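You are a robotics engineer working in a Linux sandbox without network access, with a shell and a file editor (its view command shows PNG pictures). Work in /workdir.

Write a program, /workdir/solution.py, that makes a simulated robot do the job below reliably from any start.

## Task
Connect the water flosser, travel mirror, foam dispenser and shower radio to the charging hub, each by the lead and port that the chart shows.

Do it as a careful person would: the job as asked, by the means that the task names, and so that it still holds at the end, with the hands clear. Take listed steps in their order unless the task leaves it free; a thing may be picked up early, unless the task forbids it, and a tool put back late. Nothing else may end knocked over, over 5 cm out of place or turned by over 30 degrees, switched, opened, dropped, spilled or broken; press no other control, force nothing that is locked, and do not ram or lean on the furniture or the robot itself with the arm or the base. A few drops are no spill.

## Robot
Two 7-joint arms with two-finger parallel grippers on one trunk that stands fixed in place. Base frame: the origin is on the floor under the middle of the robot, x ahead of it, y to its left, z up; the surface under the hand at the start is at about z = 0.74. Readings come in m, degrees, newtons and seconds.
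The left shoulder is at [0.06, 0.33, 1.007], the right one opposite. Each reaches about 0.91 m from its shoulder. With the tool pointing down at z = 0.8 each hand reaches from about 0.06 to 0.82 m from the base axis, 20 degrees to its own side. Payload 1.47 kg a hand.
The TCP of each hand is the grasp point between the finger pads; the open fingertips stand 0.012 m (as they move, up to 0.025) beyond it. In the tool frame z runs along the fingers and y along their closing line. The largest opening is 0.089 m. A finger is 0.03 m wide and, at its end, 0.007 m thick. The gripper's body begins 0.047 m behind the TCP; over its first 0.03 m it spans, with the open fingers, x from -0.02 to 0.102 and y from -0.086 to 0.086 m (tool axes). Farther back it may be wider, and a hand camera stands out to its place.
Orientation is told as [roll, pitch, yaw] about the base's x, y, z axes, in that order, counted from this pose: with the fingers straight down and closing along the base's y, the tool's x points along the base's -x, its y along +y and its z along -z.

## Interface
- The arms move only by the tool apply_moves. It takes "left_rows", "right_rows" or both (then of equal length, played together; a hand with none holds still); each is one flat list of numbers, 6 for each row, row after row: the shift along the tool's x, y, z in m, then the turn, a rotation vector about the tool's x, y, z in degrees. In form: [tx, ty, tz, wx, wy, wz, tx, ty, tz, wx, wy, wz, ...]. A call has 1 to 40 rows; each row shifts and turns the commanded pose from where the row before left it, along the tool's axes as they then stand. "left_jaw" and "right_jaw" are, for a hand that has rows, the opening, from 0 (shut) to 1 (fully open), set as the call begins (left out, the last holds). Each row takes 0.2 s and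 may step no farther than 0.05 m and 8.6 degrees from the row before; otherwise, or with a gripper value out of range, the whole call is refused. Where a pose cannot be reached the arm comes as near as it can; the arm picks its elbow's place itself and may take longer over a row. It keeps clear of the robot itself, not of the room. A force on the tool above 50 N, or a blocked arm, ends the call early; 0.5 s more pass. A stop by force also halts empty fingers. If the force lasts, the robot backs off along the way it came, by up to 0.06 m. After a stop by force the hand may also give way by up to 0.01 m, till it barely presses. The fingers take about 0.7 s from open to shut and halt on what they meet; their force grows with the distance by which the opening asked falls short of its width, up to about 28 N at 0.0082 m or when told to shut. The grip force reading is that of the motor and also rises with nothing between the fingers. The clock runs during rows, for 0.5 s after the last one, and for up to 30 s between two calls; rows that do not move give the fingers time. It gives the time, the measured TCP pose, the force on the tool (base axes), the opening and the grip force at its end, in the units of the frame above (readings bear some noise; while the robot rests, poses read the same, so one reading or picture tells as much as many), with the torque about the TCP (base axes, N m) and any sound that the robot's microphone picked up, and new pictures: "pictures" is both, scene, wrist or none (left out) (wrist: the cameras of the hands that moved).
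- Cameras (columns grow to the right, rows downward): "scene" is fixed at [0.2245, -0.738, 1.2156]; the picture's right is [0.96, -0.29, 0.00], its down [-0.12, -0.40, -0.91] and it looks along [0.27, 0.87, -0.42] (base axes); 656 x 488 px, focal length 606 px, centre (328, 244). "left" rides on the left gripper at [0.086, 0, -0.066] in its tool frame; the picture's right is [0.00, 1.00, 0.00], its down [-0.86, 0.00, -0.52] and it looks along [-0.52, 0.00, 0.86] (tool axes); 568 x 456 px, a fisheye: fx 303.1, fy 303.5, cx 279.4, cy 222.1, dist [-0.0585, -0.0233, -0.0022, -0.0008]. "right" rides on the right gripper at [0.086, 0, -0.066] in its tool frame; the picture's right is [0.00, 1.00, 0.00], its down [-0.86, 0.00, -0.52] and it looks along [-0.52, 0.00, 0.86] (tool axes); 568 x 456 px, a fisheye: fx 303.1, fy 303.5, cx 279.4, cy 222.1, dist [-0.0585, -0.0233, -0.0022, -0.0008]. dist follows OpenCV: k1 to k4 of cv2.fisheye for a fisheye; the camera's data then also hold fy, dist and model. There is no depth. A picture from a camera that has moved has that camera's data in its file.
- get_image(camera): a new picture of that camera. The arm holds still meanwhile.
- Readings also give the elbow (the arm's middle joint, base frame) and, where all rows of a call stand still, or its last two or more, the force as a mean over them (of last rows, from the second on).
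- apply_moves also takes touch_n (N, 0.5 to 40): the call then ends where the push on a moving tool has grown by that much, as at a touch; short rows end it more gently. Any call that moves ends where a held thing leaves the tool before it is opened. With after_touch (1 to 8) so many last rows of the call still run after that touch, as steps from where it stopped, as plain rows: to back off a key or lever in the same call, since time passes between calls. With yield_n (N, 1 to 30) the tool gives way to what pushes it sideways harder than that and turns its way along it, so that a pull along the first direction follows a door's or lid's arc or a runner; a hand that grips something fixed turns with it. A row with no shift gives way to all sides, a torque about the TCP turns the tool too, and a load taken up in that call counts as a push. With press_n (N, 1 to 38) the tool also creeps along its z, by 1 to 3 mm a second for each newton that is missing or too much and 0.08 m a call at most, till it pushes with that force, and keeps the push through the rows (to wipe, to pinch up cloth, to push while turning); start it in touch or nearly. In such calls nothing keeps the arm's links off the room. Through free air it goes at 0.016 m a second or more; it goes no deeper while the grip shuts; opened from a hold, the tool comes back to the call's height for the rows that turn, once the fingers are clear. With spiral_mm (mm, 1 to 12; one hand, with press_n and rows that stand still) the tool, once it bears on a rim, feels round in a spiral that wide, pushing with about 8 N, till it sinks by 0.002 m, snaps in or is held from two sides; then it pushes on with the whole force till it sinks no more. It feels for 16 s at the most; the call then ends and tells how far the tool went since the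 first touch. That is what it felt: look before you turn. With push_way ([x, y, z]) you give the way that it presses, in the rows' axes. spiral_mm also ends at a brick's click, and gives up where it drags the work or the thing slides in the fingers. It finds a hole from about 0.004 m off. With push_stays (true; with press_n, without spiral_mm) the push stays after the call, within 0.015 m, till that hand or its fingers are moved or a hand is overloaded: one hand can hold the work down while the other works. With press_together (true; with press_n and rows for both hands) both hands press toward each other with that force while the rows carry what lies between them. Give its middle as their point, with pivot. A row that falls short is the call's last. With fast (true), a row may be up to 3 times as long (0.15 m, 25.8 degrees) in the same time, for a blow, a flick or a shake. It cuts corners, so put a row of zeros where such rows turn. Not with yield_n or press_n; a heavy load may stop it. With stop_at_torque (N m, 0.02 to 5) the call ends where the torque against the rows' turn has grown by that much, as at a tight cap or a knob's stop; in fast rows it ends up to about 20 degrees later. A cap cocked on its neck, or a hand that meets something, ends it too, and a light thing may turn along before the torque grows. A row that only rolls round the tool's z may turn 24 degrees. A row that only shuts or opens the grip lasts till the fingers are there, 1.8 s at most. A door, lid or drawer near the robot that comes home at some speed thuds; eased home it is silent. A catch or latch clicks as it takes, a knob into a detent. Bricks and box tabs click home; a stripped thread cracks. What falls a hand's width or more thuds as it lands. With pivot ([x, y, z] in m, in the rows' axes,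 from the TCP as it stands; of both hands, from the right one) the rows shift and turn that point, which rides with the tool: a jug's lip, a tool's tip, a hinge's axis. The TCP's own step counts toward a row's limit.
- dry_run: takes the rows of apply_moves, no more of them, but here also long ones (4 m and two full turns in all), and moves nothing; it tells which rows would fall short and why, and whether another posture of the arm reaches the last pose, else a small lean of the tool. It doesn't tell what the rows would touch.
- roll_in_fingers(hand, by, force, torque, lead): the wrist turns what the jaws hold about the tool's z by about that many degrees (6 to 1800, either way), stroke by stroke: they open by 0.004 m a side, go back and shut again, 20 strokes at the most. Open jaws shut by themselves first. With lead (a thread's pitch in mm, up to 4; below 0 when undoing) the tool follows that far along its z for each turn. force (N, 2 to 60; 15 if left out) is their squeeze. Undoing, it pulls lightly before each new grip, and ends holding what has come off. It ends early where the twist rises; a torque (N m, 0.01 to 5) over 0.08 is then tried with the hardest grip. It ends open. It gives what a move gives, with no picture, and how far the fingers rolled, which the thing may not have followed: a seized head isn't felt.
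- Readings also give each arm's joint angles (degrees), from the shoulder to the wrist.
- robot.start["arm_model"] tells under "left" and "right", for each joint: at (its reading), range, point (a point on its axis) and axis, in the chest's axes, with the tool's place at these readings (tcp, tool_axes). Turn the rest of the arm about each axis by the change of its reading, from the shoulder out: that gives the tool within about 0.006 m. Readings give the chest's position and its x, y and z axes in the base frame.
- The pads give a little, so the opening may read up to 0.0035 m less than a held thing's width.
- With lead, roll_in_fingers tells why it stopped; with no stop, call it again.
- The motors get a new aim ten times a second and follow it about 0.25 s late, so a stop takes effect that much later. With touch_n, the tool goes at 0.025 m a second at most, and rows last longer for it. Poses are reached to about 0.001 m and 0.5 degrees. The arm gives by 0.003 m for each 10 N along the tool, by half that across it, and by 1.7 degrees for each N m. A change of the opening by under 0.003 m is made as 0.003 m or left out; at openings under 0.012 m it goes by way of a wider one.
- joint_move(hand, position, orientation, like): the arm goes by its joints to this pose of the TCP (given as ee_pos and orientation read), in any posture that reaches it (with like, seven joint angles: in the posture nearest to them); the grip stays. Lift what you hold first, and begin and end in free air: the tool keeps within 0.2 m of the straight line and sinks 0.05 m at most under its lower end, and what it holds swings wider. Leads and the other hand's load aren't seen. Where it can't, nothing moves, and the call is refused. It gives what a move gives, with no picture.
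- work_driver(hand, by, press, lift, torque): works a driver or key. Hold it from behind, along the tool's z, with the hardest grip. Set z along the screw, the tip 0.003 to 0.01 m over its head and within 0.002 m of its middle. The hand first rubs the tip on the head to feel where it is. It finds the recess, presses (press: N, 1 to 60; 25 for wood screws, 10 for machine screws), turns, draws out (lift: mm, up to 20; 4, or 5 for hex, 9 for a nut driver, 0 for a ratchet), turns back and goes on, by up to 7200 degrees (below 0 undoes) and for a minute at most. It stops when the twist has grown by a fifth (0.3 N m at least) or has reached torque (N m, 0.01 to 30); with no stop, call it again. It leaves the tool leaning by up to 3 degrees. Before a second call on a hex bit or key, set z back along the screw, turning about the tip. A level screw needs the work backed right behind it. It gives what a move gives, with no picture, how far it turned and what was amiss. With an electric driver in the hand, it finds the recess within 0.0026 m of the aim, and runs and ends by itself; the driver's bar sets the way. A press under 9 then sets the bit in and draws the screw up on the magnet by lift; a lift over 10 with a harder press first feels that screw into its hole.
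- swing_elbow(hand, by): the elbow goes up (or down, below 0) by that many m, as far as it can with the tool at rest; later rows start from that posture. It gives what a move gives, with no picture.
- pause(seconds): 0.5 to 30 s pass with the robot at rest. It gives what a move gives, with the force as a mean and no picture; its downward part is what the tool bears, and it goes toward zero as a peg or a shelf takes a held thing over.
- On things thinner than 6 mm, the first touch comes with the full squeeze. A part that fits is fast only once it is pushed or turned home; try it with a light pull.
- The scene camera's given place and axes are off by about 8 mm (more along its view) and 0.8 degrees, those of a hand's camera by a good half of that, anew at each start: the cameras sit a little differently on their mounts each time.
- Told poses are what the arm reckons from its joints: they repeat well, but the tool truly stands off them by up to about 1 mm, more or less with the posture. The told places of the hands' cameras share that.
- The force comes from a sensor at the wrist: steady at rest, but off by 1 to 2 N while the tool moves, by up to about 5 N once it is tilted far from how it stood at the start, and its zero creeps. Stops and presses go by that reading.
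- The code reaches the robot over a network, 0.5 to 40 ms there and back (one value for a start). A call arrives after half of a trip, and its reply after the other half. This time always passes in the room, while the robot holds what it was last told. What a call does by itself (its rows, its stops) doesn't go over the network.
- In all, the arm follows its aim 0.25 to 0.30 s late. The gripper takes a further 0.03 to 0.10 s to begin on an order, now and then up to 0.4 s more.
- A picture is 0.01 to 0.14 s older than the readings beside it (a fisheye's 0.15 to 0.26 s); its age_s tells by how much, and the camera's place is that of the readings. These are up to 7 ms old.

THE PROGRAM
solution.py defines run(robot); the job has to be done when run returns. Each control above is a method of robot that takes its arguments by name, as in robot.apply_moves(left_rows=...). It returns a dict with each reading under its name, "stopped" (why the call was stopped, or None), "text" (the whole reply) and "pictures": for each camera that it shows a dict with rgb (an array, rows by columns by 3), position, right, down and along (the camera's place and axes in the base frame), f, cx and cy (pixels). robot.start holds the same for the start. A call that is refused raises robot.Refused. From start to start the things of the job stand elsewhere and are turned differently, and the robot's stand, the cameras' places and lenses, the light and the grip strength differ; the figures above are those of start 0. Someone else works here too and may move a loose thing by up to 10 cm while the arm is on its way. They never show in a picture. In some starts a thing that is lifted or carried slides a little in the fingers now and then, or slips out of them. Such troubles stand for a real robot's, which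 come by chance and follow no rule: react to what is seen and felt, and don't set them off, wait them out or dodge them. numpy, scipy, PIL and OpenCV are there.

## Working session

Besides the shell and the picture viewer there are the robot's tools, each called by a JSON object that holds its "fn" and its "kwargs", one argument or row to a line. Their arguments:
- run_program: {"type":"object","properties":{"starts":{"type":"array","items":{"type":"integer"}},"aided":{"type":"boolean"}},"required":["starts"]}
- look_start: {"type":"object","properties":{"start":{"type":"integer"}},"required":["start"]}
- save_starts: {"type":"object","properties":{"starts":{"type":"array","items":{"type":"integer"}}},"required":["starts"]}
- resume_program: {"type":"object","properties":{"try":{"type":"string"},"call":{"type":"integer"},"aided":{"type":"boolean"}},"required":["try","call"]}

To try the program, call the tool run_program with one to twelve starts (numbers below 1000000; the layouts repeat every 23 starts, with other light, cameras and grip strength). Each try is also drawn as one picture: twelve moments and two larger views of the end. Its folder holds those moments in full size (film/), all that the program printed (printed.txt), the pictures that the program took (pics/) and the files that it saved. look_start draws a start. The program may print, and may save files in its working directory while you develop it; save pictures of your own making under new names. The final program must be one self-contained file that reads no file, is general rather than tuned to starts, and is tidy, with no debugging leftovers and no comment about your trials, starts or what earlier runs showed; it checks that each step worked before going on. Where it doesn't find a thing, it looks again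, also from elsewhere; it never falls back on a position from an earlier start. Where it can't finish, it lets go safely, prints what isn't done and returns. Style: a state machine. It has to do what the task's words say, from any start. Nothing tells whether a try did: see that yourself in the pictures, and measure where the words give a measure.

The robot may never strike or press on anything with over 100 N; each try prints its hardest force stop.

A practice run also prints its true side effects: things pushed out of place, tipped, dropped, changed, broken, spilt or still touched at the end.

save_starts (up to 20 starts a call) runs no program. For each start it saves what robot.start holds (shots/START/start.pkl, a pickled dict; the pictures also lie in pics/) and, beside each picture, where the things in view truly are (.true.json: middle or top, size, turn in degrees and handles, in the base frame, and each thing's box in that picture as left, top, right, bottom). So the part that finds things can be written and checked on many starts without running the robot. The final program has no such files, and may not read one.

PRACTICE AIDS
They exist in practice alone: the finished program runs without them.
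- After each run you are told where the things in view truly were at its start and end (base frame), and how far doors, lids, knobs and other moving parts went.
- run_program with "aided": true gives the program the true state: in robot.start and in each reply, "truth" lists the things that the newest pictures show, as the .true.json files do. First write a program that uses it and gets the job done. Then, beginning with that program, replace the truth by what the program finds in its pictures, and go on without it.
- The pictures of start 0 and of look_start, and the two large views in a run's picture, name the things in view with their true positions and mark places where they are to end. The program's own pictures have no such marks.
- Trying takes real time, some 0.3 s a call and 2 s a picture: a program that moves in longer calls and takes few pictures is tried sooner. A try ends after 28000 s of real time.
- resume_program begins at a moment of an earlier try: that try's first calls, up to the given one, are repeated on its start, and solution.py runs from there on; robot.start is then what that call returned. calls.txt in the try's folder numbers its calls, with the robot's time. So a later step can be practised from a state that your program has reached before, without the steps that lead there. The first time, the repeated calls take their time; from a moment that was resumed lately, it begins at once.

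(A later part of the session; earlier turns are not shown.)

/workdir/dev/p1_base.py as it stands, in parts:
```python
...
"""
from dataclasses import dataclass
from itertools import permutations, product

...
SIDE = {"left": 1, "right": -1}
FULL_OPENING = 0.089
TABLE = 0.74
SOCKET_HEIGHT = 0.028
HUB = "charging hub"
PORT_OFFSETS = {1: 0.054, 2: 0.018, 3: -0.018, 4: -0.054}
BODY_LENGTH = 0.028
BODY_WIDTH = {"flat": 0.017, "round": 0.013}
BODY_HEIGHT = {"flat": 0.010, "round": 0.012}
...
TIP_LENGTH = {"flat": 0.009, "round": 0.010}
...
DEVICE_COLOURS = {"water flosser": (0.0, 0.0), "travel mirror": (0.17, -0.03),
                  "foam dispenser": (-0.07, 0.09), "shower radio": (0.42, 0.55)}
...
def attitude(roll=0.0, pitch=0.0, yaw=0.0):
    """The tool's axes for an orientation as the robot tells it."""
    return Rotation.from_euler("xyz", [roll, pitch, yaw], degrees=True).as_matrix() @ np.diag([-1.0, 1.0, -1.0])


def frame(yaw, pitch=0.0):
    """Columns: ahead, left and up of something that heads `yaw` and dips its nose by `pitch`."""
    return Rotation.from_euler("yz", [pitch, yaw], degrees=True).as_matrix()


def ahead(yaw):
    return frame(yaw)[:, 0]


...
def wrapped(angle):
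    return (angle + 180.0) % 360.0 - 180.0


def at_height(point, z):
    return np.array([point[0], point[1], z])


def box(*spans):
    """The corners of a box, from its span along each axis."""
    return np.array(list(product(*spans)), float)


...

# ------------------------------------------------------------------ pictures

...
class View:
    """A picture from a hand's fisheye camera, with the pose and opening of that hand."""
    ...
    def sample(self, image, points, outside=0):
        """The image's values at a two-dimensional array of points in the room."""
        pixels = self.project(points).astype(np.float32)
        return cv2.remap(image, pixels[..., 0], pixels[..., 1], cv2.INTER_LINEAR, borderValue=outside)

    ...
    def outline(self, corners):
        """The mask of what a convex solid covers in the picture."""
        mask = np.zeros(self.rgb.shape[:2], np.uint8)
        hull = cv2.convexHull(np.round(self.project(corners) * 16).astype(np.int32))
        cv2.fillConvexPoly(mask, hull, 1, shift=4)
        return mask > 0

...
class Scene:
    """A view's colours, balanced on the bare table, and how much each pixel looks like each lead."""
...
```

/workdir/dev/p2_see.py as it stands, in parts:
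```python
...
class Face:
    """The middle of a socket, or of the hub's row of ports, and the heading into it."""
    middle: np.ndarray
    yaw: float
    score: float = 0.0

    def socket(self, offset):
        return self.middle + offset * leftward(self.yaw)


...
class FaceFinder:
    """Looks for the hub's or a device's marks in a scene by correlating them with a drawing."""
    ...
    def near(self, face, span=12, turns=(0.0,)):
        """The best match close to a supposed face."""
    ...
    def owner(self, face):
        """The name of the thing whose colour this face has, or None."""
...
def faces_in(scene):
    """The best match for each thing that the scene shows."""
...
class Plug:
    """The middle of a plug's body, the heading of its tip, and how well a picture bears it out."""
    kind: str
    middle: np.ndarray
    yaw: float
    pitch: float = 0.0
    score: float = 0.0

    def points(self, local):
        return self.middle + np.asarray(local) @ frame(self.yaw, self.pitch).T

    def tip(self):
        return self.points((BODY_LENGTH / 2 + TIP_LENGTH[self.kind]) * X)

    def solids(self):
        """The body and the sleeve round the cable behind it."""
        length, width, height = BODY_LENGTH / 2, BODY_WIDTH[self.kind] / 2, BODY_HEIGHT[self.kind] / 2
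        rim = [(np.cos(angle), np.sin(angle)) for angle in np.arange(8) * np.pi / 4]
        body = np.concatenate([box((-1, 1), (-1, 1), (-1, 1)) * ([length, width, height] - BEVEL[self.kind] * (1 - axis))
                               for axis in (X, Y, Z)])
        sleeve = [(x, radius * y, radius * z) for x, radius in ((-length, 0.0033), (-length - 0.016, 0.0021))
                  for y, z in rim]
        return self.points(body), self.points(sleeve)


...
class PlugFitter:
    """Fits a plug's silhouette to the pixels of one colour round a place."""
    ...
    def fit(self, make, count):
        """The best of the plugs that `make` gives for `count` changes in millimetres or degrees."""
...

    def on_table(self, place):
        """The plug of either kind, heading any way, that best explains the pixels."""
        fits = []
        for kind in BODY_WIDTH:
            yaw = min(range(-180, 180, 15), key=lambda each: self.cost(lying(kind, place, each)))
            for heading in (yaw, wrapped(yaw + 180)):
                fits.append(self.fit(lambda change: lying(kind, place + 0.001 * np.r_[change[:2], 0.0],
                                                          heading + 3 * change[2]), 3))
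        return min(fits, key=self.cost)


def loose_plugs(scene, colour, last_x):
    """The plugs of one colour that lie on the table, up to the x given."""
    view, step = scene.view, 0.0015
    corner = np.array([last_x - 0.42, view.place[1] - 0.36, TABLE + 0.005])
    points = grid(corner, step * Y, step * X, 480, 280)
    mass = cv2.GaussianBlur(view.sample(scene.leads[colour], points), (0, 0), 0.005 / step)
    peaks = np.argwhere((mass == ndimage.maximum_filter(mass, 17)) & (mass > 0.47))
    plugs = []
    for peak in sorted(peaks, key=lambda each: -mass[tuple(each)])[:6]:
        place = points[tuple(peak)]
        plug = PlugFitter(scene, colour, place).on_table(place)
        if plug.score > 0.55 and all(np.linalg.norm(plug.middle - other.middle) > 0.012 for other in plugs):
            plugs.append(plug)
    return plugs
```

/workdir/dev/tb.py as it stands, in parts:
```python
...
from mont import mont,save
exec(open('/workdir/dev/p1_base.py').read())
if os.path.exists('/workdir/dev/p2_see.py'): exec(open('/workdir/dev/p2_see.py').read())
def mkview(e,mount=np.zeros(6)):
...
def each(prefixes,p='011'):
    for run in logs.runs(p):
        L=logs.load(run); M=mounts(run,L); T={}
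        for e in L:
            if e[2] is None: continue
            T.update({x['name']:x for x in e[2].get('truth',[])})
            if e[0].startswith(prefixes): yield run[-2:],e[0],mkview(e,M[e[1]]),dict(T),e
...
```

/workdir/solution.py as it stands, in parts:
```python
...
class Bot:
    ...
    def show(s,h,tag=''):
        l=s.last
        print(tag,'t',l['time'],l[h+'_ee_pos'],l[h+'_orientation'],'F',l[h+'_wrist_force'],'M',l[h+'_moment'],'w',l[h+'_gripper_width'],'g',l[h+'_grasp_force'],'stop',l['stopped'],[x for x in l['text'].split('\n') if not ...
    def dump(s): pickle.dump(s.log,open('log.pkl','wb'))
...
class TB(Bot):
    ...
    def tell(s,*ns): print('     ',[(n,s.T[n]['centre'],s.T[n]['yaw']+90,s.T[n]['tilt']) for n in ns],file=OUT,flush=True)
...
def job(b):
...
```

View /workdir/dev/a.png

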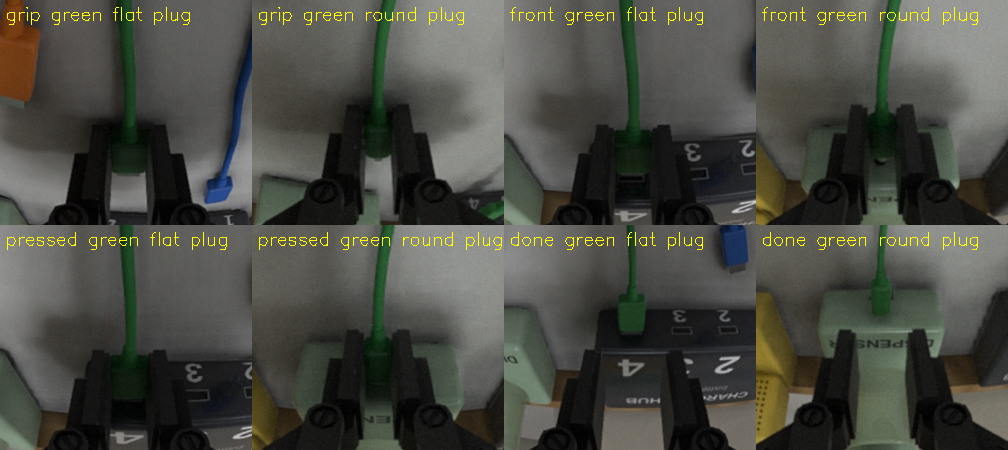

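```bash
cd /workdir/runs; grep -h -A1 '^press' 008_start1/out.txt 008_start3/out.txt | grep -v '^--' | sed -e "s/np.float64//g" | cut -c1-520 | grep '^press' | sed -e 's/ M \[[^]]*\]//' | cut -c6-420
```

```text
 t 121.5 [0.691, -0.0011, 0.7923] [-2.2, -14.4, 0.1] F [-6.9, -3.0, 0.6] w 0.0172 g 27.6 stop None ['the left tool went since the first touch: [0.002, -0.0008, -0.0002]']
 t 155.0 [0.6967, -0.1253, 0.7926] [-1.3, -10.7, 0.3] F [-3.6, -1.0, 2.0] w 0.0128 g 27.7 stop stopped in row 5 (right hand): it sank and bears again, or is held from two sides; the commanded pose is now the measured one ['the right tool went since the first touch: [0.0079, 0.0005, 0.0011]', 'heard: snap', 'stopped in row 5 (right hand): it sank and bears again, or is held from two sides; the commanded pose is n
 t 188.6 [0.6988, 0.1055, 0.7939] [1.3, -8.7, -0.3] F [-1.7, 0.3, 0.3] w 0.0172 g 27.9 stop stopped in row 5 (left hand): it sank and bears again, or is held from two sides; the commanded pose is now the measured one ['the left tool went since the first touch: [0.0078, -0.0005, 0.0014]', 'heard: snap', 'stopped in row 5 (left hand): it sank and bears again, or is held from two sides; the commanded pose is now th
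 t 217.5 [0.6985, 0.2112, 0.7933] [1.0, -8.9, -0.3] F [-1.9, 0.2, 0.5] w 0.0132 g 27.5 stop stopped in row 5 (left hand): it sank and bears again, or is held from two sides; the commanded pose is now the measured one ['the left tool went since the first touch: [0.0097, -0.0002, 0.0018]', 'heard: snap', 'stopped in row 5 (left hand): it sank and bears again, or is held from two sides; the commanded pose is now th
 t 257.6 [0.6905, 0.0356, 0.7932] [2.2, -13.7, -0.9] F [-11.6, 2.3, -3.8] w 0.0168 g 28.2 stop None ['the left tool went since the first touch: [0.0019, 0.0021, 0.0007]']
 t 291.4 [0.6973, -0.2639, 0.7931] [-0.8, -9.6, 0.1] F [-3.1, 0.0, 1.7] w 0.0128 g 27.2 stop stopped in row 5 (right hand): it sank and bears again, or is held from two sides; the commanded pose is now the measured one ['the right tool went since the first touch: [0.0081, 0.0001, 0.0015]', 'heard: snap', 'stopped in row 5 (right hand): it sank and bears again, or is held from two sides; the commanded pose is now
 t 337.9 [0.6978, 0.0722, 0.7934] [-1.1, -12.3, 0.3] F [-0.7, -0.3, 0.1] w 0.0168 g 27.9 stop stopped in row 5 (left hand): it sank and bears again, or is held from two sides; the commanded pose is now the measured one ['the left tool went since the first touch: [0.0065, 0.0004, 0.0009]', 'heard: snap', 'stopped in row 5 (left hand): it sank and bears again, or is held from two sides; the commanded pose is now t
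 t 365.1 [0.6974, 0.3459, 0.7932] [-0.2, -9.5, 0.2] F [-0.4, -0.1, -0.1] w 0.0128 g 28.3 stop stopped in row 5 (left hand): it sank and bears again, or is held from two sides; the commanded pose is now the measured one ['the left tool went since the first touch: [0.0091, 0.0, 0.0018]', 'heard: snap', 'stopped in row 5 (left hand): it sank and bears again, or is held from two sides; the commanded pose is now the 
 t 99.2 [0.5985, -0.0032, 0.7929] [-1.4, -9.5, 0.2] F [-0.4, 0.2, -0.8] w 0.0166 g 27.6 stop stopped in row 5 (right hand): it sank and bears again, or is held from two sides; the commanded pose is now the measured one ['the right tool went since the first touch: [0.0095, 0.0003, 0.0014]', 'heard: snap', 'stopped in row 5 (right hand): it sank and bears again, or is held from two sides; the commanded pose is now
 t 124.1 [0.598, -0.0915, 0.7929] [-2.0, -9.9, 0.3] F [-0.5, -0.4, -1.1] w 0.0129 g 27.7 stop stopped in row 5 (right hand): it sank and bears again, or is held from two sides; the commanded pose is now the measured one ['the right tool went since the first touch: [0.0089, 0.0006, 0.0013]', 'heard: snap', 'stopped in row 5 (right hand): it sank and bears again, or is held from two sides; the commanded pose is no
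 t 156.0 [0.5998, 0.1032, 0.7936] [1.1, -7.7, -0.2] F [-0.9, -0.5, -1.0] w 0.0166 g 28.0 stop stopped in row 5 (left hand): it sank and bears again, or is held from two sides; the commanded pose is now the measured one ['the left tool went since the first touch: [0.01, -0.0006, 0.0017]', 'heard: snap', 'stopped in row 5 (left hand): it sank and bears again, or is held from two sides; the commanded pose is now th
 t 197.8 [0.5923, 0.2166, 0.7915] [2.8, -14.3, -1.2] F [-10.5, -3.1, 1.6] w 0.0129 g 28.0 stop None ['the left tool went since the first touch: [0.0026, 0.0002, 0.0003]']
 t 238.2 [0.5916, 0.0329, 0.7978] [-1.2, -13.5, 0.3] F [-10.1, 3.8, -5.0] w 0.0166 g 27.9 stop None ['the left tool went since the first touch: [0.0028, 0.0016, 0.0052]']
 t 272.9 [0.5982, -0.25, 0.7928] [-0.1, -8.3, 0.0] F [-0.7, 0.1, -0.9] w 0.0129 g 27.6 stop stopped in row 5 (right hand): it sank and bears again, or is held from two sides; the commanded pose is now the measured one ['the right tool went since the first touch: [0.0102, -0.0003, 0.0019]', 'heard: snap', 'stopped in row 5 (right hand): it sank and bears again, or is held from two sides; the commanded pose is now
 t 305.2 [0.6008, 0.0677, 0.7944] [1.0, -5.4, -0.2] F [-1.5, -0.1, -0.3] w 0.0166 g 27.5 stop stopped in row 5 (left hand): it sank and bears again, or is held from two sides; the commanded pose is now the measured one ['the left tool went since the first touch: [0.0125, -0.0006, 0.0016]', 'heard: snap', 'stopped in row 5 (left hand): it sank and bears again, or is held from two sides; the commanded pose is now 
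 t 333.0 [0.5966, 0.3022, 0.7986] [2.2, -12.2, -1.6] F [-0.8, 0.2, -0.1] w 0.0133 g 27.8 stop stopped in row 5 (left hand): it sank and bears again, or is held from two sides; the commanded pose is now the measured one ['the left tool went since the first touch: [0.0102, -0.0054, 0.0005]', 'stopped in row 5 (left hand): it sank and bears again, or is held from two sides; the commanded pose is now the measured on
```

```bash
cd /workdir/dev
python - <<'EOF'
s=open('p1_base.py').read()
s=s.replace("from dataclasses import dataclass\n","from dataclasses import dataclass, replace\nfrom enum import Enum, auto\n")
open('p1_base.py','w').write(s)
s=open('p2_see.py').read()
s=s.replace('''    def on_table(self, place):
        """The plug of either kind, heading any way, that best explains the pixels."""
        fits = []
        for kind in BODY_WIDTH:
''','''    def along(self, plug):
        """The best fit of a plug that is known but for its place along its own axis."""
        return self.fit(lambda change: plug.shifted(0.001 * change[0]), 1)

    def on_table(self, place, kinds):
        """The plug of one of these kinds, heading any way, that best explains the pixels."""
        fits = []
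        for kind in kinds:
''')
s=s.replace('''    def solids(self):''','''    def shifted(self, forward, left=0.0):
        return replace(self, middle=self.points([forward, left, 0.0]), score=0.0)

    def solids(self):''')
s=s.replace('''def loose_plugs(scene, colour, last_x):
    """The plugs of one colour that lie on the table, up to the x given."""''','''def loose_plugs(scene, colour, kinds, last_x):
    """The plugs of one colour that lie on the table, up to the x given."""''')
s=s.replace(".on_table(place)",".on_table(place, kinds)")
s=s.replace('''    pitch: float = 0.0
    score: float = 0.0

    def points(self, local):
        return self.middle + np.asarray(local) @ frame(self.yaw, self.pitch).T

    def tip(self):
        return self.points((BODY_LENGTH / 2 + TIP_LENGTH[self.kind]) * X)
''','''    score: float = 0.0

    def points(self, local):
        return self.middle + np.asarray(local) @ frame(self.yaw).T
''')
s+='''

def silhouette(view, plug):
    """The mask of a plug in a picture, with a margin."""
    return ndimage.binary_dilation(np.any([view.outline(solid) for solid in plug.solids()], axis=0), iterations=3)


class Obstacles:
    """The room that cables and other plugs may fill round one plug, as far as some scenes tell."""

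    def __init__(self, scenes, plug):
        self.plug = plug
        self.filled = []
        for scene in scenes:
            leads = (sum(scene.leads.values()) > 0.4) & ~silhouette(scene.view, plug)
            self.filled.append((scene.view, (leads | ~scene.clear).astype(np.float32)))

    def count(self, points):
        """How many of the points, given as a two-dimensional array, no scene shows to be free."""
        return np.sum(np.min([view.sample(filled, points, 1) for view, filled in self.filled], axis=0) > 0.5, axis=-1)

    def in_the_way(self, places, yaw, opening):
        """For each place of the TCP over the table: how much the fingers would meet on their way to the plug."""
        across = np.arange(BODY_WIDTH[self.plug.kind] / 2 + 0.002, opening / 2 + 0.009, 0.002)
        local = box(np.arange(-0.012, 0.023, 0.002), np.r_[across, -across], np.arange(0.002, 0.027, 0.004))
        points = np.array([at_height(place, TABLE) for place in places])[:, None] + local @ frame(yaw).T
        return self.count(points)
'''
open('p2_see.py','w').write(s)
EOF
cat > p3_job.py <<'EOF'


# ------------------------------------------------------------------ the arms

LEAN = -15.0
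FINGERS_AHEAD = 0.020
GRASP_HEIGHT = 0.029
GRASP_OPENING = 0.029
TRAVEL_HEIGHT = TABLE + 0.09


class Setback(Exception):
    """A step did not go as meant."""


def leaning(yaw):
    """The tool's axes for work at the table: pointing down and a little ahead."""
    return attitude(0.0, LEAN, yaw)


class Arm:
    """One arm: its readings, its camera, and moves that are given in the base frame."""

    def __init__(self, robot, name):
        self.robot, self.name, self.side = robot, name, SIDE[name]
        self.reply = robot.start
        self.mount = None
        self.unfolded = self.parked = False

    def reading(self, name):
        return np.array(self.reply[f"{self.name}_{name}"], float)

    @property
    def tcp(self):
        return self.reading("ee_pos")

    @property
    def tool(self):
        return attitude(*self.reading("orientation"))

    @property
    def yaw(self):
        return float(self.reading("orientation")[2])

    @property
    def opening(self):
        return float(self.reading("gripper_width"))

    def rows(self, poses, step, turn):
        """The rows that lead through the poses in straight lines."""
        tcp, tool, rows = self.tcp, self.tool, []
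        for next_tcp, next_tool in poses:
            twist = Rotation.from_matrix(tool.T @ next_tool).as_rotvec(degrees=True)
            count = int(np.ceil(max(np.linalg.norm(next_tcp - tcp) / step, np.linalg.norm(twist) / turn, 1)))
            for index in range(count):
                axes = tool @ Rotation.from_rotvec(twist * index / count, degrees=True).as_matrix()
                rows.append([*axes.T @ (next_tcp - tcp) / count, *twist / count])
            tcp, tool = next_tcp, next_tool
        return rows

    def play(self, rows, opening=None, **options):
        """Runs the rows and tells whether all of them ran."""
        self.parked = False
        if opening is not None:
            options[f"{self.name}_jaw"] = min(opening / FULL_OPENING, 1.0)
        for first in range(0, len(rows), 40):
            options[f"{self.name}_rows"] = np.ravel(rows[first:first + 40]).astype(float).tolist()
            self.reply = self.robot.apply_moves(**options)
            if self.reply["stopped"] or "out of reach" in self.reply["text"]:
                return False
        return True

    def rest(self, opening=None, rows=4):
        self.play([[0.0] * 6] * rows, opening)

    def move(self, *poses, opening=None, step=0.04, **options):
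        if not self.play(self.rows(poses, step, 7.0), opening, **options):
            raise Setback(f"the {self.name} arm was held up on its way")

    def shift(self, by, **options):
        self.move((self.tcp + by, self.tool), **options)

    def settle(self, tcp, tool):
        """Takes up what the last move has left of the way to a pose, and comes to rest there."""
        self.play(self.rows([(tcp, tool)], 0.004, 2.0) + [[0.0] * 6] * 3)

    def feel(self, by, force, step):
        """Moves on till the tool touches something, and tells whether it did."""
        self.play(self.rows([(self.tcp + by, self.tool)], step, 7.0), touch_n=force)
        return bool(self.reply["stopped"])

    def reaches(self, *poses):
        rows = np.ravel(self.rows(poses, 1.0, 180.0)).astype(float).tolist()
        return "every row is in reach" in self.robot.dry_run(**{f"{self.name}_rows": rows})["text"]

    def look(self):
        self.rest()
        picture = self.robot.get_image(camera=self.name)["pictures"][self.name]
        return View(picture, self.tcp, self.tool, self.opening, np.zeros(6) if self.mount is None else self.mount)

    def take_posture(self, x, y, z, pitch, joints):
        self.reply = self.robot.joint_move(hand=self.name, position=[x, self.side * y, z],
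                                           orientation=[0.0, pitch, 0.0], like=joints)

    def park(self):
        """Goes aside, into a posture with the elbow outward from which the table is in easy reach."""
        if self.parked:
            return
        if self.tcp[2] < TABLE + 0.19:
            self.move((at_height(self.tcp, max(self.tcp[2], TRAVEL_HEIGHT)), self.tool),
                      (np.array([min(self.tcp[0], 0.55), self.tcp[1], TABLE + 0.22]), self.tool))
        if not self.unfolded:
            self.take_posture(0.56, 0.20, 1.05, 0.0, [-51, 25, 80, 93, -25, 83, -148])
        self.take_posture(0.46, 0.42, 1.0, LEAN, [-120, 53, 122, 135, -49, 70, -155])
        self.unfolded = self.parked = True

    def calibrate(self):
        """Finds the camera's place on its mount from pictures of the fingers against the room."""
        results = []
        for y, pitch in ((0.42, -55.0), (0.48, -65.0), (0.30, -30.0)):
            self.move((np.array([0.44, self.side * y, 1.08]), attitude(pitch=pitch)), opening=FULL_OPENING)
            wide = self.look()
            self.rest(0.4 * FULL_OPENING)
            results.append(calibrate([wide, self.look()]))
            if results[-1][1] < 0.3:
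                break
        self.mount = min(results, key=lambda result: result[1])[0]

    def press(self, yaw, zero, force):
        """Pushes a held plug ahead in small steps, till it clicks or the push has reached `force`.

        Each step also turns the tool back by what the wrist has given, and yields sideways.
        """
        for _ in range(25):
            load = self.press_step(yaw, zero, 0.002)
            if "snap" in self.reply["text"]:
                return True
            if load > force or self.reply["stopped"]:
                break
        return False

    def press_step(self, yaw, zero, forward):
        """Moves ahead by one step and gives the push that results."""
        load = frame(yaw).T @ (self.reading("wrist_force") - zero)
        step = [forward, *np.clip(0.00012 * load[1:], -0.0006, 0.0006)]
        self.play(self.rows([(self.tcp + frame(yaw) @ step, leaning(yaw))], 0.02, 7.0) + [[0.0] * 6] * 3)
        return -ahead(yaw) @ (self.reading("wrist_force") - zero)

    def ease_off(self, yaw, zero):
        load = -ahead(yaw) @ (self.reading("wrist_force") - zero)
        for _ in range(8):
            if load < 3.0:
                break
            load = self.press_step(yaw, zero, -min(0.0002 * load, 0.004))


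# ------------------------------------------------------------------ the job

GOOD_HOLDS = (0.011, 0.014)
DRAGGING_HOLDS = (0.020, 0.028, 0.038, 0.050, 0.002)
FACE_SCORE = 0.62
MOST_TRIES = 7
MOST_SETBACKS = 30


class State(Enum):
    PLAN = auto()
    PREPARE = auto()
    SURVEY = auto()
    READ_CHART = auto()
    SEAT = auto()
    TAKE_STOCK = auto()
    AIM = auto()
    GRASP = auto()
    CARRY = auto()
    INSERT = auto()
    LAY_DOWN = auto()
    PUSH_HOME = auto()
    FINISH = auto()
    END = auto()


@dataclass
class Connection:
    """One end of a lead and the socket that it belongs in."""
    colour: str
    kind: str
    owner: str
    offset: float
    label: str
    tries: int = 0
    entered: bool = False
    home: bool = False
    seen_home: Plug = None


class Job:
    def __init__(self, robot):
        self.robot = robot
        self.arms = [Arm(robot, name) for name in SIDE]
        self.faces, self.seated, self.connections = {}, set(), []
        self.surveys = self.setbacks = 0
        self.scenes = []
        self.arm = self.connection = self.plug = None
        self.grasp_yaw = self.grasp_z = 0.0
        self.holding = self.relay = False

    def run(self):
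        state = State.PLAN
        while state is not State.END:
            try:
                state = getattr(self, state.name.lower())()
            except (Setback, self.robot.Refused) as setback:
                print(f"Setback: {setback}")
                state = self.recover(state)

    def recover(self, state):
        self.setbacks += 1
        if state is State.FINISH:
            return State.END
        if self.holding:
            return State.LAY_DOWN
        return State.PLAN if self.setbacks < MOST_SETBACKS else State.FINISH

    # ---- helpers

    def lane(self):
        """The x up to which a hand can pass along the row of things."""
        return min((face.middle[0] for face in self.faces.values()), default=0.62) - 0.05

    def take(self, arm):
        """Makes room for this arm's work."""
        for other in self.arms:
            if other is not arm:
                other.park()
        self.arm = arm
        return arm

    def arm_for(self, point):
        return max(self.arms, key=lambda arm: arm.side * point[1])

    def travel(self, arm, tcp, tool, opening):
        """Takes the empty hand to a pose, over the leads and in front of the things."""
        start = at_height(arm.tcp, max(arm.tcp[2], TRAVEL_HEIGHT))
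        poses = [(start, arm.tool)] if start[2] > arm.tcp[2] + 0.002 else []
        if poses:
            arm.move(*poses)
        lane = [np.array([min(point[0], self.lane()), point[1], max(point[2], TRAVEL_HEIGHT)]) for point in (start, tcp)]
        arm.move((lane[0], arm.tool), (lane[1], tool), (tcp, tool), opening=opening)

    def viewpoint(self, face, offset=0.0):
        return face.socket(offset) - 0.05 * X + 0.075 * Z, leaning(0.0)

    def measure(self, arm, name, offset=0.0):
        """Looks at a face from close by; where it is not there, it is forgotten."""
        face = self.faces[name]
        turns = np.arange(-6.0, 6.1, 2.0) if name == HUB else (0.0,)
        for change in (0 * X, 0.025 * (Y + Z) - 0.02 * X, 0.025 * (Z - Y) - 0.02 * X):
            tcp, tool = self.viewpoint(face, offset)
            self.travel(arm, tcp + change, tool, 0.053)
            finder = FaceFinder(Scene(arm.look()), name == HUB)
            seen = finder.near(face, 45, turns)
            if seen.score > FACE_SCORE and finder.owner(seen) == name:
                return seen, finder.view
        del self.faces[name]
        self.seated.discard(name)
        self.surveys = 0
        raise Setback(f"the {name} is not where it was")

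    def measure_seated(self, arm, name, offset=0.0):
        """Measures a face whose x is known by touch; one that has left the rail is to be seated anew."""
        seen, view = self.measure(arm, name, offset)
        face = self.faces[name]
        spot = seen.socket(offset)
        if abs(spot[0] - face.socket(offset)[0]) > 0.009 or (name == HUB and abs(seen.yaw - face.yaw) > 3.0):
            self.faces[name] = seen
            self.seated.discard(name)
            raise Setback(f"the {name} does not stand against the rail")
        spot = view.place + (spot - view.place) * (face.socket(offset)[0] - view.place[0]) / (spot[0] - view.place[0])
        face.middle[1] += spot[1] - face.socket(offset)[1]

    def plugged(self, connection):
        """The plug as it stands when it is home."""
        face = self.faces[connection.owner]
        return Plug(connection.kind, face.socket(connection.offset), face.yaw).shifted(-BODY_LENGTH / 2 - 0.001)

    def let_go(self):
        self.holding = False
        self.arm.rest(BODY_WIDTH[self.connection.kind] + 0.009, rows=2)
        self.arm.shift(0.03 * Z, step=0.015)

    # ---- states

    def plan(self):
        if any(arm.mount is None for arm in self.arms):
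            return State.PREPARE
        if len(self.faces) <= len(DEVICE_COLOURS) and self.surveys < 3:
            return State.SURVEY
        if HUB not in self.faces:
            return State.FINISH
        if not self.connections:
            return State.READ_CHART
        return State.SEAT if set(self.faces) - self.seated else State.TAKE_STOCK

    def prepare(self):
        for arm in sorted(self.arms, key=lambda each: abs(each.tcp[1]), reverse=self.setbacks % 2 == 0):
            arm.park()
        for arm in self.arms:
            if arm.mount is None:
                arm.calibrate()
        return State.PLAN

    def survey(self):
        """Looks along the row for the things that are missing, from other places each time."""
        places = ((0.28, 0.05), (0.40, 0.16), (0.34, 0.22, 0.10))[self.surveys]
        distance = (0.10, 0.07, 0.16)[self.surveys]
        self.surveys += 1
        known = set(self.faces)
        for arm in self.arms:
            self.take(arm)
            for y in places:
                x = min(self.lane() - distance, 0.55)
                self.travel(arm, np.array([x, arm.side * y, TABLE + 0.205]), attitude(pitch=-35.0), FULL_OPENING)
                for name, face in faces_in(Scene(arm.look())).items():
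                    if name not in known and face.score > (self.faces[name].score if name in self.faces else FACE_SCORE):
                        self.faces[name] = face
        return State.PLAN

    def read_chart(self):
        hub = self.faces[HUB]
        arm = self.take(self.arm_for(hub.middle))
        for back, aside, z, pitch in ((0.12, 0.0, 1.0, -58.0), (0.14, 0.05, 1.08, -45.0), (0.14, -0.05, 1.08, -45.0)):
            self.travel(arm, at_height(hub.middle - back * X + aside * Y, z), attitude(pitch=pitch), FULL_OPENING)
            lines = read_chart(arm.look(), hub)
            if lines:
                break
        else:
            raise Setback("the chart could not be read")
        for port, colour, device in lines:
            print(f"Chart: port {port}, {colour} lead, {device}")
            self.connections += [Connection(colour, "flat", HUB, PORT_OFFSETS[port], f"{colour} lead to port {port}"),
                                 Connection(colour, "round", device, 0.0, f"{colour} lead to the {device}")]
        return State.PLAN

    def seat(self):
        """Pushes a thing back against the rail with two fingers, which also feel where its face is."""
        waiting = set(self.faces) - self.seated
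        name = HUB if HUB in waiting else min(waiting, key=lambda each: np.linalg.norm(self.faces[each].middle - self.arm.tcp))
        arm = self.take(self.arm_for(self.faces[name].middle))
        face = self.faces[name] = self.measure(arm, name)[0]
        start = face.middle - (FINGERS_AHEAD + 0.022) * X + 0.017 * Z
        arm.move((start + 0.04 * Z, leaning(0.0)), opening=0.062 if name == HUB else 0.049)
        arm.move((start, leaning(0.0)), step=0.005, touch_n=5)
        if not arm.feel(0.15 * X, 12, 0.002):
            raise Setback(f"the {name} met no rail")
        face.middle[0] = arm.tcp[0] + FINGERS_AHEAD
        arm.shift(-0.02 * X)
        seen = self.measure(arm, name)[0]
        face.middle[1], face.yaw = seen.middle[1], seen.yaw if name == HUB else self.faces[HUB].yaw
        if abs(seen.middle[0] - face.middle[0]) > 0.009:
            raise Setback(f"the {name} is not where the fingers felt it")
        self.seated.add(name)
        return State.PLAN

    def look_over_table(self, back, aside):
        scenes = []
        for arm in self.arms:
            arm.park()
        for arm in self.arms:
            tcp = np.array([self.faces[HUB].middle[0] - back, arm.side * aside, TABLE + 0.20])
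            arm.move((tcp, attitude()), opening=FULL_OPENING)
            scenes.append(Scene(arm.look()))
        return scenes

    def review(self, connection):
        """Sees whether a plug that went into its socket is still there, and as deep as it was."""
        expected = self.plugged(connection)
        scene = min(self.scenes, key=lambda each: abs(each.view.place[1] - expected.middle[1]))
        fitter = PlugFitter(scene, connection.colour, expected.middle)
        plug = fitter.fit(lambda change: expected.shifted(*0.001 * change), 2)
        if plug.score < 0.45 or np.linalg.norm(plug.middle - expected.middle) > 0.009:
            connection.entered = connection.home = False
        elif connection.home:
            connection.seen_home = connection.seen_home or plug
            connection.home = (plug.middle - connection.seen_home.middle) @ ahead(plug.yaw) > -0.003
        if not connection.home:
            connection.seen_home = None

    def find(self, scenes, waiting):
        """The loose plugs of these connections that the scenes show, as (connection, plug)."""
        found = []
        for scene in scenes:
            for connection in self.connections:
                if connection.entered and connection.owner in self.faces:
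                    scene.leads[connection.colour][silhouette(scene.view, self.plugged(connection))] *= 0.3
        for connection in waiting:
            kinds = [each.kind for each in self.connections if each.colour == connection.colour and not each.entered]
            seen = [(np.linalg.norm(plug.middle - scene.view.place) - 0.5 * plug.score, plug) for scene in scenes
                    for plug in loose_plugs(scene, connection.colour, kinds, self.faces[HUB].middle[0] - 0.01)
                    if plug.kind == connection.kind]
            if seen:
                found.append((connection, min(seen, key=lambda each: each[0])[1]))
        return found

    def rank(self, connection, plug):
        """Sorts plugs: those that lie clear first, then the short leads, each from the hub outward."""
        ends = [each for each in self.connections if each.colour == connection.colour and each.owner in self.faces]
        span = np.linalg.norm(self.plugged(ends[0]).middle - self.plugged(ends[-1]).middle)
        crowded = Obstacles(self.scenes, plug).in_the_way([plug.shifted(-GOOD_HOLDS[0]).middle], plug.yaw, GRASP_OPENING)
        early = connection is not ends[0] and not ends[0].entered
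        return connection.tries // 3, early, crowded[0] > 12, not any(each.entered for each in ends), span

    def take_stock(self):
        """Checks the plugs that are in, and picks the next one."""
        self.scenes = self.look_over_table(0.12, 0.22)
        possible = [each for each in self.connections if each.owner in self.faces]
        for connection in possible:
            if connection.entered:
                self.review(connection)
        waiting = [each for each in possible if not each.home and each.tries < MOST_TRIES]
        if not waiting:
            return State.FINISH
        for connection in waiting:
            if connection.entered:
                self.connection = connection
                connection.tries += 1
                return State.PUSH_HOME
        found = self.find(self.scenes, waiting)
        for back, aside in ((0.22, 0.20), (0.12, 0.40), (0.22, 0.38)):
            if not found:
                self.scenes += self.look_over_table(back, aside)
                found = self.find(self.scenes[-2:], waiting)
        if not found:
            for connection in waiting:
                connection.tries += 3
            raise Setback("no plug that is still needed is in sight")
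        self.connection, self.plug = min(found, key=lambda each: self.rank(*each))
        self.connection.tries += 1
        self.choose_arm()
        return State.GRASP if self.relay else State.AIM

    def yaws_for(self, plug):
        """Headings for the hand: the plug's own, then straighter ones; none swings the gripper into a thing."""
        room = self.faces[HUB].middle[0] + 0.015 - plug.shifted(-GOOD_HOLDS[0]).middle[0]
        own = wrapped(plug.yaw) if abs(wrapped(plug.yaw)) < 120 else wrapped(plug.yaw + 180)
        yaws = [*np.arange(own, 0.0, -8.0 * np.sign(own) or 1.0), 0.0]
        return [yaw for yaw in yaws if 0.086 * abs(ahead(yaw)[1]) + 0.012 < room or yaw == 0]

    def choose_arm(self):
        """Picks the arm that can take the plug most squarely and, if any can, also bring it to its socket."""
        face, plug = self.faces[self.connection.owner], self.plug
        grasp = at_height(plug.shifted(-GOOD_HOLDS[0]).middle, TABLE + GRASP_HEIGHT)
        socket = face.socket(self.connection.offset) + 0.024 * Z
        for self.relay in (False, True):
            options = []
            for arm, yaw in product(self.arms, self.yaws_for(plug)):
                poses = [(grasp + 0.06 * Z, leaning(yaw)), (grasp, leaning(yaw)), (grasp + 0.05 * Z, leaning(yaw))]
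                if not self.relay:
                    poses = [self.viewpoint(face, self.connection.offset), *poses, (socket - 0.005 * X, leaning(face.yaw))]
                if all(arm is not option[1] for option in options) and arm.reaches(*poses):
                    awkward = max(abs(wrapped(yaw - plug.yaw)) - 8, 0) / 40 - arm.side * (grasp[1] + socket[1])
                    options.append((awkward, arm, yaw))
            if options:
                _, arm, self.grasp_yaw = min(options, key=lambda option: option[0])
                self.take(arm)
                return
        raise Setback(f"the plug of the {self.connection.label} is out of reach")

    def aim(self):
        self.measure_seated(self.arm, self.connection.owner, self.connection.offset)
        return State.GRASP

    def grasp(self):
        """Takes the plug by its body; where a cable is in the way, by any part that it can be dragged by."""
        arm, connection = self.arm, self.connection
        above = at_height(self.plug.shifted(-GOOD_HOLDS[0]).middle, TRAVEL_HEIGHT)
        self.travel(arm, above, leaning(self.grasp_yaw), GRASP_OPENING)
        scene = Scene(arm.look())
        plug = PlugFitter(scene, connection.colour, self.plug.middle).on_table(self.plug.middle, [connection.kind])
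        if plug.score < 0.5 or np.linalg.norm(plug.middle - self.plug.middle) > 0.015:
            raise Setback(f"the plug of the {connection.label} is not where it was")
        self.plug = plug
        self.scenes.append(scene)
        skew = wrapped(self.grasp_yaw - plug.yaw)
        yaw = plug.yaw if abs(skew) < 4 else self.grasp_yaw
        opening = GRASP_OPENING + 0.025 * abs(ahead(yaw - plug.yaw)[1])
        holds = GOOD_HOLDS + DRAGGING_HOLDS
        places = [plug.middle - hold * ahead(yaw if hold in GOOD_HOLDS else plug.yaw) for hold in holds]
        choice = int(np.argmin(np.maximum(Obstacles(self.scenes, plug).in_the_way(places, yaw, opening), 12)))
        place = at_height(places[choice], TABLE + GRASP_HEIGHT)

        arm.move((place + 0.035 * Z, leaning(yaw)), opening=opening)
        arm.settle(place + 0.035 * Z, leaning(yaw))
        if not arm.feel(-0.029 * Z, 3, 0.004) and not arm.feel(-0.013 * Z, 3, 0.001):
            raise Setback("the fingers did not feel the table")
        arm.shift(0.0008 * Z)
        arm.rest(0.0, rows=3)
        self.grasp_z = arm.tcp[2]
        if arm.opening < 0.002:
            self.let_go()
            raise Setback(f"the fingers missed the {connection.label}")
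        self.holding = True
        square = holds[choice] in GOOD_HOLDS and self.grasp_z < place[2] + 0.003 and abs(skew) < 90 and self.holds_well()
        return State.CARRY if square and not self.relay else State.LAY_DOWN

    def holds_well(self):
        """Whether the fingers hold the plug's body alone, and at the right place."""
        arm, kind = self.arm, self.connection.kind
        if abs(arm.opening - BODY_WIDTH[kind]) > 0.0018:
            return False
        height = TABLE + BODY_HEIGHT[kind] / 2 + arm.tcp[2] - self.grasp_z
        expected = Plug(kind, at_height(arm.tcp, height), arm.yaw).shifted(np.mean(GOOD_HOLDS) - 0.001)
        seen = PlugFitter(Scene(arm.look()), self.connection.colour, expected.middle).along(expected)
        return seen.score > 0.4 and np.linalg.norm(seen.middle - expected.middle) < 0.0055

    def carry(self):
        arm, connection = self.arm, self.connection
        plugged = self.plugged(connection)
        level = self.grasp_z + SOCKET_HEIGHT - BODY_HEIGHT[connection.kind] / 2
        front = at_height(plugged.shifted(-GOOD_HOLDS[-1] - TIP_LENGTH[connection.kind] - 0.004).middle, level)
        tool = leaning(plugged.yaw)
        before = at_height(front - 0.015 * ahead(plugged.yaw), self.grasp_z + 0.05)
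        arm.move((at_height(arm.tcp, before[2]), arm.tool), (before, tool), (front, tool), step=0.005, touch_n=6)
        arm.settle(front, tool)
        if not self.holds_well():
            raise Setback(f"the plug of the {connection.label} has shifted in the fingers")
        return State.INSERT

    def insert(self):
        """Pushes the plug in till it clicks; if it does not, feels round for the socket and pushes again."""
        arm, connection = self.arm, self.connection
        yaw = self.faces[connection.owner].yaw
        zero = arm.reading("wrist_force")
        clicked = arm.press(yaw, zero, 36.0)
        arm.ease_off(yaw, zero)
        if not clicked:
            arm.play([[0.0] * 6] * 5, press_n=12, spiral_mm=6, push_way=(arm.tool.T @ ahead(yaw)).tolist())
            clicked = "snap" in arm.reply["text"] or arm.press(yaw, zero, 38.0)
            arm.ease_off(yaw, zero)
        connection.entered, connection.home = True, clicked
        self.let_go()
        return State.PLAN

    def lay_down(self):
        """Puts what the fingers hold down at the nearest free place, turned toward the sockets."""
        arm = self.arm
        try:
            if arm.opening > 0.002:
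                yaw = float(np.clip(arm.yaw, -15.0, 15.0))
                spot = self.free_spot(yaw)
                height = max(arm.tcp[2], self.grasp_z + 0.006)
                arm.move((at_height(arm.tcp, height), arm.tool), (at_height(spot, height), leaning(yaw)),
                         step=0.005, touch_n=6)
        except Setback as setback:
            print(f"Setback: {setback}")
        if arm.opening > 0.002:
            arm.feel(min(self.grasp_z - arm.tcp[2], 0.0) * Z, 3, 0.003)
        self.let_go()
        return State.PLAN

    def free_spot(self, yaw):
        """A place for the TCP, in reach, at which the held plug can lie and be taken again."""
        arm, socket = self.arm, self.plugged(self.connection).middle
        wish = at_height(arm.tcp, TABLE)
        if self.relay:
            wish[1] += np.clip(socket[1] - wish[1], -0.12, 0.12)
        steps = np.arange(-0.09, 0.091, 0.01)
        spots = wish + box(steps, steps, [0.0])
        spots = spots[(spots[:, 0] < socket[0] - 0.045) & (spots[:, 0] > socket[0] - 0.20)]
        reach = np.linalg.norm(self.plug.middle[:2] - arm.tcp[:2]) if arm.tcp[2] < self.grasp_z + 0.005 else GOOD_HOLDS[0]
        crowding = Obstacles(self.scenes, self.plug).in_the_way(spots + (reach - GOOD_HOLDS[0]) * ahead(yaw), yaw, 0.045)
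        for index in np.argsort(np.linalg.norm(spots - wish, axis=1) + 0.002 * np.minimum(crowding, 100))[:20]:
            if arm.reaches((at_height(spots[index], self.grasp_z), leaning(yaw))):
                return spots[index]
        return arm.tcp

    def push_home(self):
        """Pushes a plug that stands in its socket from behind, with the fingers shut on its sleeve."""
        connection = self.connection
        plugged = self.plugged(connection)
        arm = self.take(self.arm_for(plugged.middle))
        behind = plugged.shifted(-BODY_LENGTH / 2 - FINGERS_AHEAD - 0.009).middle + 0.018 * Z
        self.travel(arm, at_height(behind, TRAVEL_HEIGHT), leaning(plugged.yaw), 0.022)
        arm.move((behind, leaning(plugged.yaw)), step=0.005, touch_n=4)
        arm.rest(0.007)
        zero = arm.reading("wrist_force")
        clicked = arm.press(plugged.yaw, zero, 38.0)
        arm.ease_off(plugged.yaw, zero)
        short = (plugged.middle - arm.tcp) @ ahead(plugged.yaw) - BODY_LENGTH / 2 - FINGERS_AHEAD
        connection.home = clicked or abs(short) < 0.002
        self.let_go()
        return State.PLAN

    def finish(self):
        undone = [connection.label for connection in self.connections if not connection.home]
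        if not self.connections:
            print("Not done: nothing is connected, as the hub or the chart was not made out.")
        elif undone:
            print("Not done: " + "; ".join(undone) + ".")
        else:
            print("Done: all four leads are plugged in at both ends.")
        for arm in self.arms:
            arm.park()
        return State.END


def run(robot):
    Job(robot).run()
EOF
cat > harness.py <<'EOF'


# ---- development harness
import pickle, inspect, time, os, traceback
class Proxy:
    def __init__(s, robot):
        s._r = robot; s.start = robot.start; s.Refused = robot.Refused; s.log = []; s.last = robot.start; s.out = open('out.txt', 'w'); s.job = None; s.T = {}
    def __getattr__(s, name):
        f = getattr(s._r, name)
        def g(**kw):
            st = [x.function for x in inspect.stack(0)[1:9]]; st = st[:st.index('run')] if 'run' in st else st
            tag = '.'.join(reversed([x for x in st if x not in ('play', 'look', '<lambda>')]))
            c = s.job.connection; tag += f' {c.colour} {c.kind}' if c else ''
            r = f(**kw)
            if name == 'get_image':
                import cv2
                r2 = {k: v for k, v in r.items() if k != 'text'}
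                s.log.append((tag, kw['camera'], r2, {k: v for k, v in s.last.items() if k not in ('pictures', 'truth', 'text')}))
                s.T.update({x['name']: x for x in r.get('truth', [])})
                t = s.T.get(f'{c.colour} {c.kind} plug') if c else None
                print('   PIC', len(s.log) - 1, tag, kw['camera'], t and (t['centre'], t['yaw'] + 90, t['tilt']), file=s.out, flush=True)
            elif name == 'dry_run':
                if 'every row' not in r['text']: print('   dry', tag, list(kw)[0][:5], r['text'][:60].replace('\n', ' '), file=s.out, flush=True)
            else:
                s.last = r; h = kw.get('hand') or ('left' if 'left_rows' in kw else 'right')
                extra = [x[:110] for x in r['text'].split('\n') if x.startswith(('heard', 'the ')) or 'out of reach' in x]
                print(r['time'], tag, h[0], r[h + '_ee_pos'], r[h + '_orientation'], 'F', r[h + '_wrist_force'], 'w', r[h + '_gripper_width'], (r['stopped'] or '')[:90], extra or '', file=s.out, flush=True)
            return r
        return g
def run(robot):
    p = Proxy(robot); job = Job(p); p.job = job; t0 = time.time()
    for st in State:
        n = st.name.lower()
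        if hasattr(job, n):
            def wrap(f, n=n):
                def run():
                    if n != 'plan': print('==', n, job.connection and (job.connection.label, job.connection.tries), file=p.out, flush=True)
                    try: return f()
                    except Exception as e: print('!!', repr(e), file=p.out, flush=True); raise
                return run
            setattr(job, n, wrap(getattr(job, n)))
    global print
    import builtins
    def print(*a, **k):
        if 'file' in k or not str(a[0]).startswith('Chart'): builtins.print(*a, **k)
    try: job.run()
    except Exception: builtins.print(traceback.format_exc()[-900:])
    finally:
        builtins.print('faces', {n: (f.middle.round(4).tolist(), round(float(f.yaw), 1)) for n, f in job.faces.items()}, 'real', time.time() - t0, file=p.out, flush=True)
        builtins.print('tries', [c.tries for c in job.connections])
        pickle.dump(p.log, open('log.pkl', 'wb'))
        if all(a.mount is not None for a in job.arms): pickle.dump({a.name: (a.mount, 0) for a in job.arms}, open('mounts.pkl', 'wb'))
EOF
cat > build.sh <<'EOF'
#!/bin/bash
# build.sh [dev]
cd /workdir/dev
if [ "$1" = dev ]; then cat p1_base.py p2_see.py p3_job.py harness.py > ../solution.py; else cat p1_base.py p2_see.py p3_job.py > ../solution.py; fi
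python -m py_compile ../solution.py && wc -l ../solution.py
EOF
chmod +x build.sh; ./build.sh dev; df -h /workdir | tail -1; nproc; du -sh /workdir/runs
```

```text
1232 ../solution.py
/dev/vda        252G  2.6G   79G   4% /
2
974M	/workdir/runs
```

{"fn": "run_program", "kwargs": {
  "starts": [24,26],
  "aided": true
}}

```text
start 24: the program ran to its end; ended at 119 s after 88 calls; force stops 0; side effects: none; picture: runs/012_start24/film.png
truly, at the start (base frame, m): blue lead middle [0.537, 0.079, 0.743]; blue flat plug middle [0.661, 0.066, 0.745], turned -71.0 degrees; blue round plug middle [0.627, 0.165, 0.746], turned -71.0 degrees; red lead middle [0.523, 0.258, 0.743]; red flat plug middle [0.646, 0.282, 0.745], turned -54.0 degrees; red round plug middle [0.585, 0.367, 0.746], turned -54.0 degrees; green lead middle [0.517, -0.08, 0.743]; green flat plug middle [0.614, -0.003, 0.745], turned -80.0 degrees; green round plug middle [0.64, -0.104, 0.746], turned -76.0 degrees; orange lead middle [0.446, -0.087, 0.742]; orange flat plug middle [0.565, -0.051, 0.745], turned -99.0 degrees; orange round plug middle [0.551, -0.154, 0.746], turned -98.0 degrees; travel mirror middle [0.763, 0.212, 0.835], turned -92.0 degrees; water flosser middle [0.745, 0.347, 0.835], turned -83.0 degrees; foam dispenser middle [0.765, -0.127, 0.815], turned -94.0 degrees; shower radio middle [0.749, -0.265, 0.798], turned -96.0 degrees
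truly, at the end (base frame, m): blue lead middle [0.537, 0.079, 0.743]; blue flat plug middle [0.661, 0.066, 0.745], turned -71.0 degrees; blue round plug middle [0.627, 0.165, 0.746], turned -71.0 degrees; red lead middle [0.523, 0.258, 0.743]; red flat plug middle [0.646, 0.282, 0.745], turned -54.0 degrees; red round plug middle [0.585, 0.367, 0.746], turned -54.0 degrees; green lead middle [0.517, -0.08, 0.743]; green flat plug middle [0.614, -0.003, 0.745], turned -80.0 degrees; green round plug middle [0.64, -0.104, 0.746], turned -76.0 degrees; orange lead middle [0.446, -0.087, 0.742]; orange flat plug middle [0.565, -0.051, 0.745], turned -99.0 degrees; orange round plug middle [0.551, -0.154, 0.746], turned -98.0 degrees; water flosser middle [0.745, 0.347, 0.835], turned -83.0 degrees; shower radio middle [0.749, -0.265, 0.798], turned -96.0 degrees; travel mirror middle [0.77, 0.212, 0.835], turned -90.0 degrees
Setback: the left arm was held up on its way
Setback: the left arm was held up on its way
Setback: the left arm was held up on its way
Setback: the left arm was held up on its way
Setback: the left arm was held up on its way
Setback: the left arm was held up on its way
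Setback: the left arm was held up on its way
Setback: the left arm was held up on its way
Setback: the left arm was held up on its way
Setback: the left arm was held up on its way
Setback: the left arm was held up on its way
Setback: the left arm was held up on its way
Setback: the left arm was held up on its way
Setback: the left arm was held up on its way
Setback: the left arm was held up on its way
Setback: the left arm was held up on its way
Setback: the left arm was held up on its way
Setback: the left arm was held up on its way
Setback: the left arm was held up on its way
Setback: the left arm was held up on its way
Setback: the left arm was held up on its way
Setback: the left arm was held up on its way
Setback: the left arm was held up on its way
Setback: the left arm was held up on its way
Setback: the left arm was held up on its way
Setback: the left arm was held up on its way
Setback: the left arm was held up on its way
Setback: the left arm was held up on its way
Setback: the left arm was held up on its way
Setback: the left arm was held up on its way
Not done: red lead to port 1; red lead to the travel mirror; blue lead to port 2; blue lead to the water flosser; orange lead to port 3; orange lead to the shower radio; green lead to port 4; green lead to the foam dispenser.
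tries [0, 0, 0, 0, 0, 0, 0, 0]

start 26: the program ran to its end; ended at 1128 s after 796 calls; force stops 0; side effects: none; picture: runs/012_start26/film.png
truly, at the start (base frame, m): blue lead middle [0.382, 0.149, 0.743]; blue flat plug middle [0.452, 0.046, 0.745], turned -121.0 degrees; blue round plug middle [0.506, 0.134, 0.746], turned -121.0 degrees; red lead middle [0.431, 0.412, 0.743]; red flat plug middle [0.51, 0.316, 0.745], turned -116.0 degrees; red round plug middle [0.555, 0.409, 0.746], turned -116.0 degrees; green lead middle [0.425, -0.075, 0.743]; green flat plug middle [0.538, -0.022, 0.745], turned -90.0 degrees; green round plug middle [0.539, -0.127, 0.746], turned -90.0 degrees; orange lead middle [0.346, -0.128, 0.743]; orange flat plug middle [0.456, -0.07, 0.745], turned -87.0 degrees; orange round plug middle [0.462, -0.174, 0.746], turned -87.0 degrees; foam dispenser middle [0.667, -0.093, 0.815], turned -92.0 degrees; shower radio middle [0.655, -0.251, 0.798], turned -94.0 degrees; water flosser middle [0.655, 0.351, 0.835], turned -82.0 degrees; travel mirror middle [0.65, 0.216, 0.835], turned -92.0 degrees
truly, at the end (base frame, m): blue lead middle [0.516, 0.206, 0.756]; blue flat plug middle [0.604, 0.068, 0.768], turned -95.0 degrees; blue round plug middle [0.605, 0.351, 0.768], turned -88.0 degrees; red lead middle [0.505, 0.166, 0.752]; red flat plug middle [0.605, 0.102, 0.768], turned -89.0 degrees; red round plug middle [0.605, 0.217, 0.768], turned -91.0 degrees; green lead middle [0.493, -0.054, 0.752]; green flat plug middle [0.605, -0.005, 0.768], turned -90.0 degrees; green round plug middle [0.606, -0.094, 0.768], turned -90.0 degrees; orange lead middle [0.515, -0.111, 0.758]; orange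 flat plug middle [0.605, 0.03, 0.768], turned -87.0 degrees; orange round plug middle [0.605, -0.25, 0.768], turned -90.0 degrees; water flosser middle [0.67, 0.351, 0.835], turned -90.0 degrees; shower radio middle [0.67, -0.25, 0.798], turned -90.0 degrees; travel mirror middle [0.67, 0.217, 0.835], turned -90.0 degrees; foam dispenser middle [0.67, -0.094, 0.815], turned -90.0 degrees
Setback: the charging hub is not where it was
Setback: the charging hub is not where it was
Setback: the charging hub is not where it was
Setback: the charging hub is not where it was
Setback: the charging hub is not where it was
Setback: the charging hub is not where it was
Done: all four leads are plugged in at both ends.
tries [1, 1, 4, 1, 1, 1, 1, 1]
```

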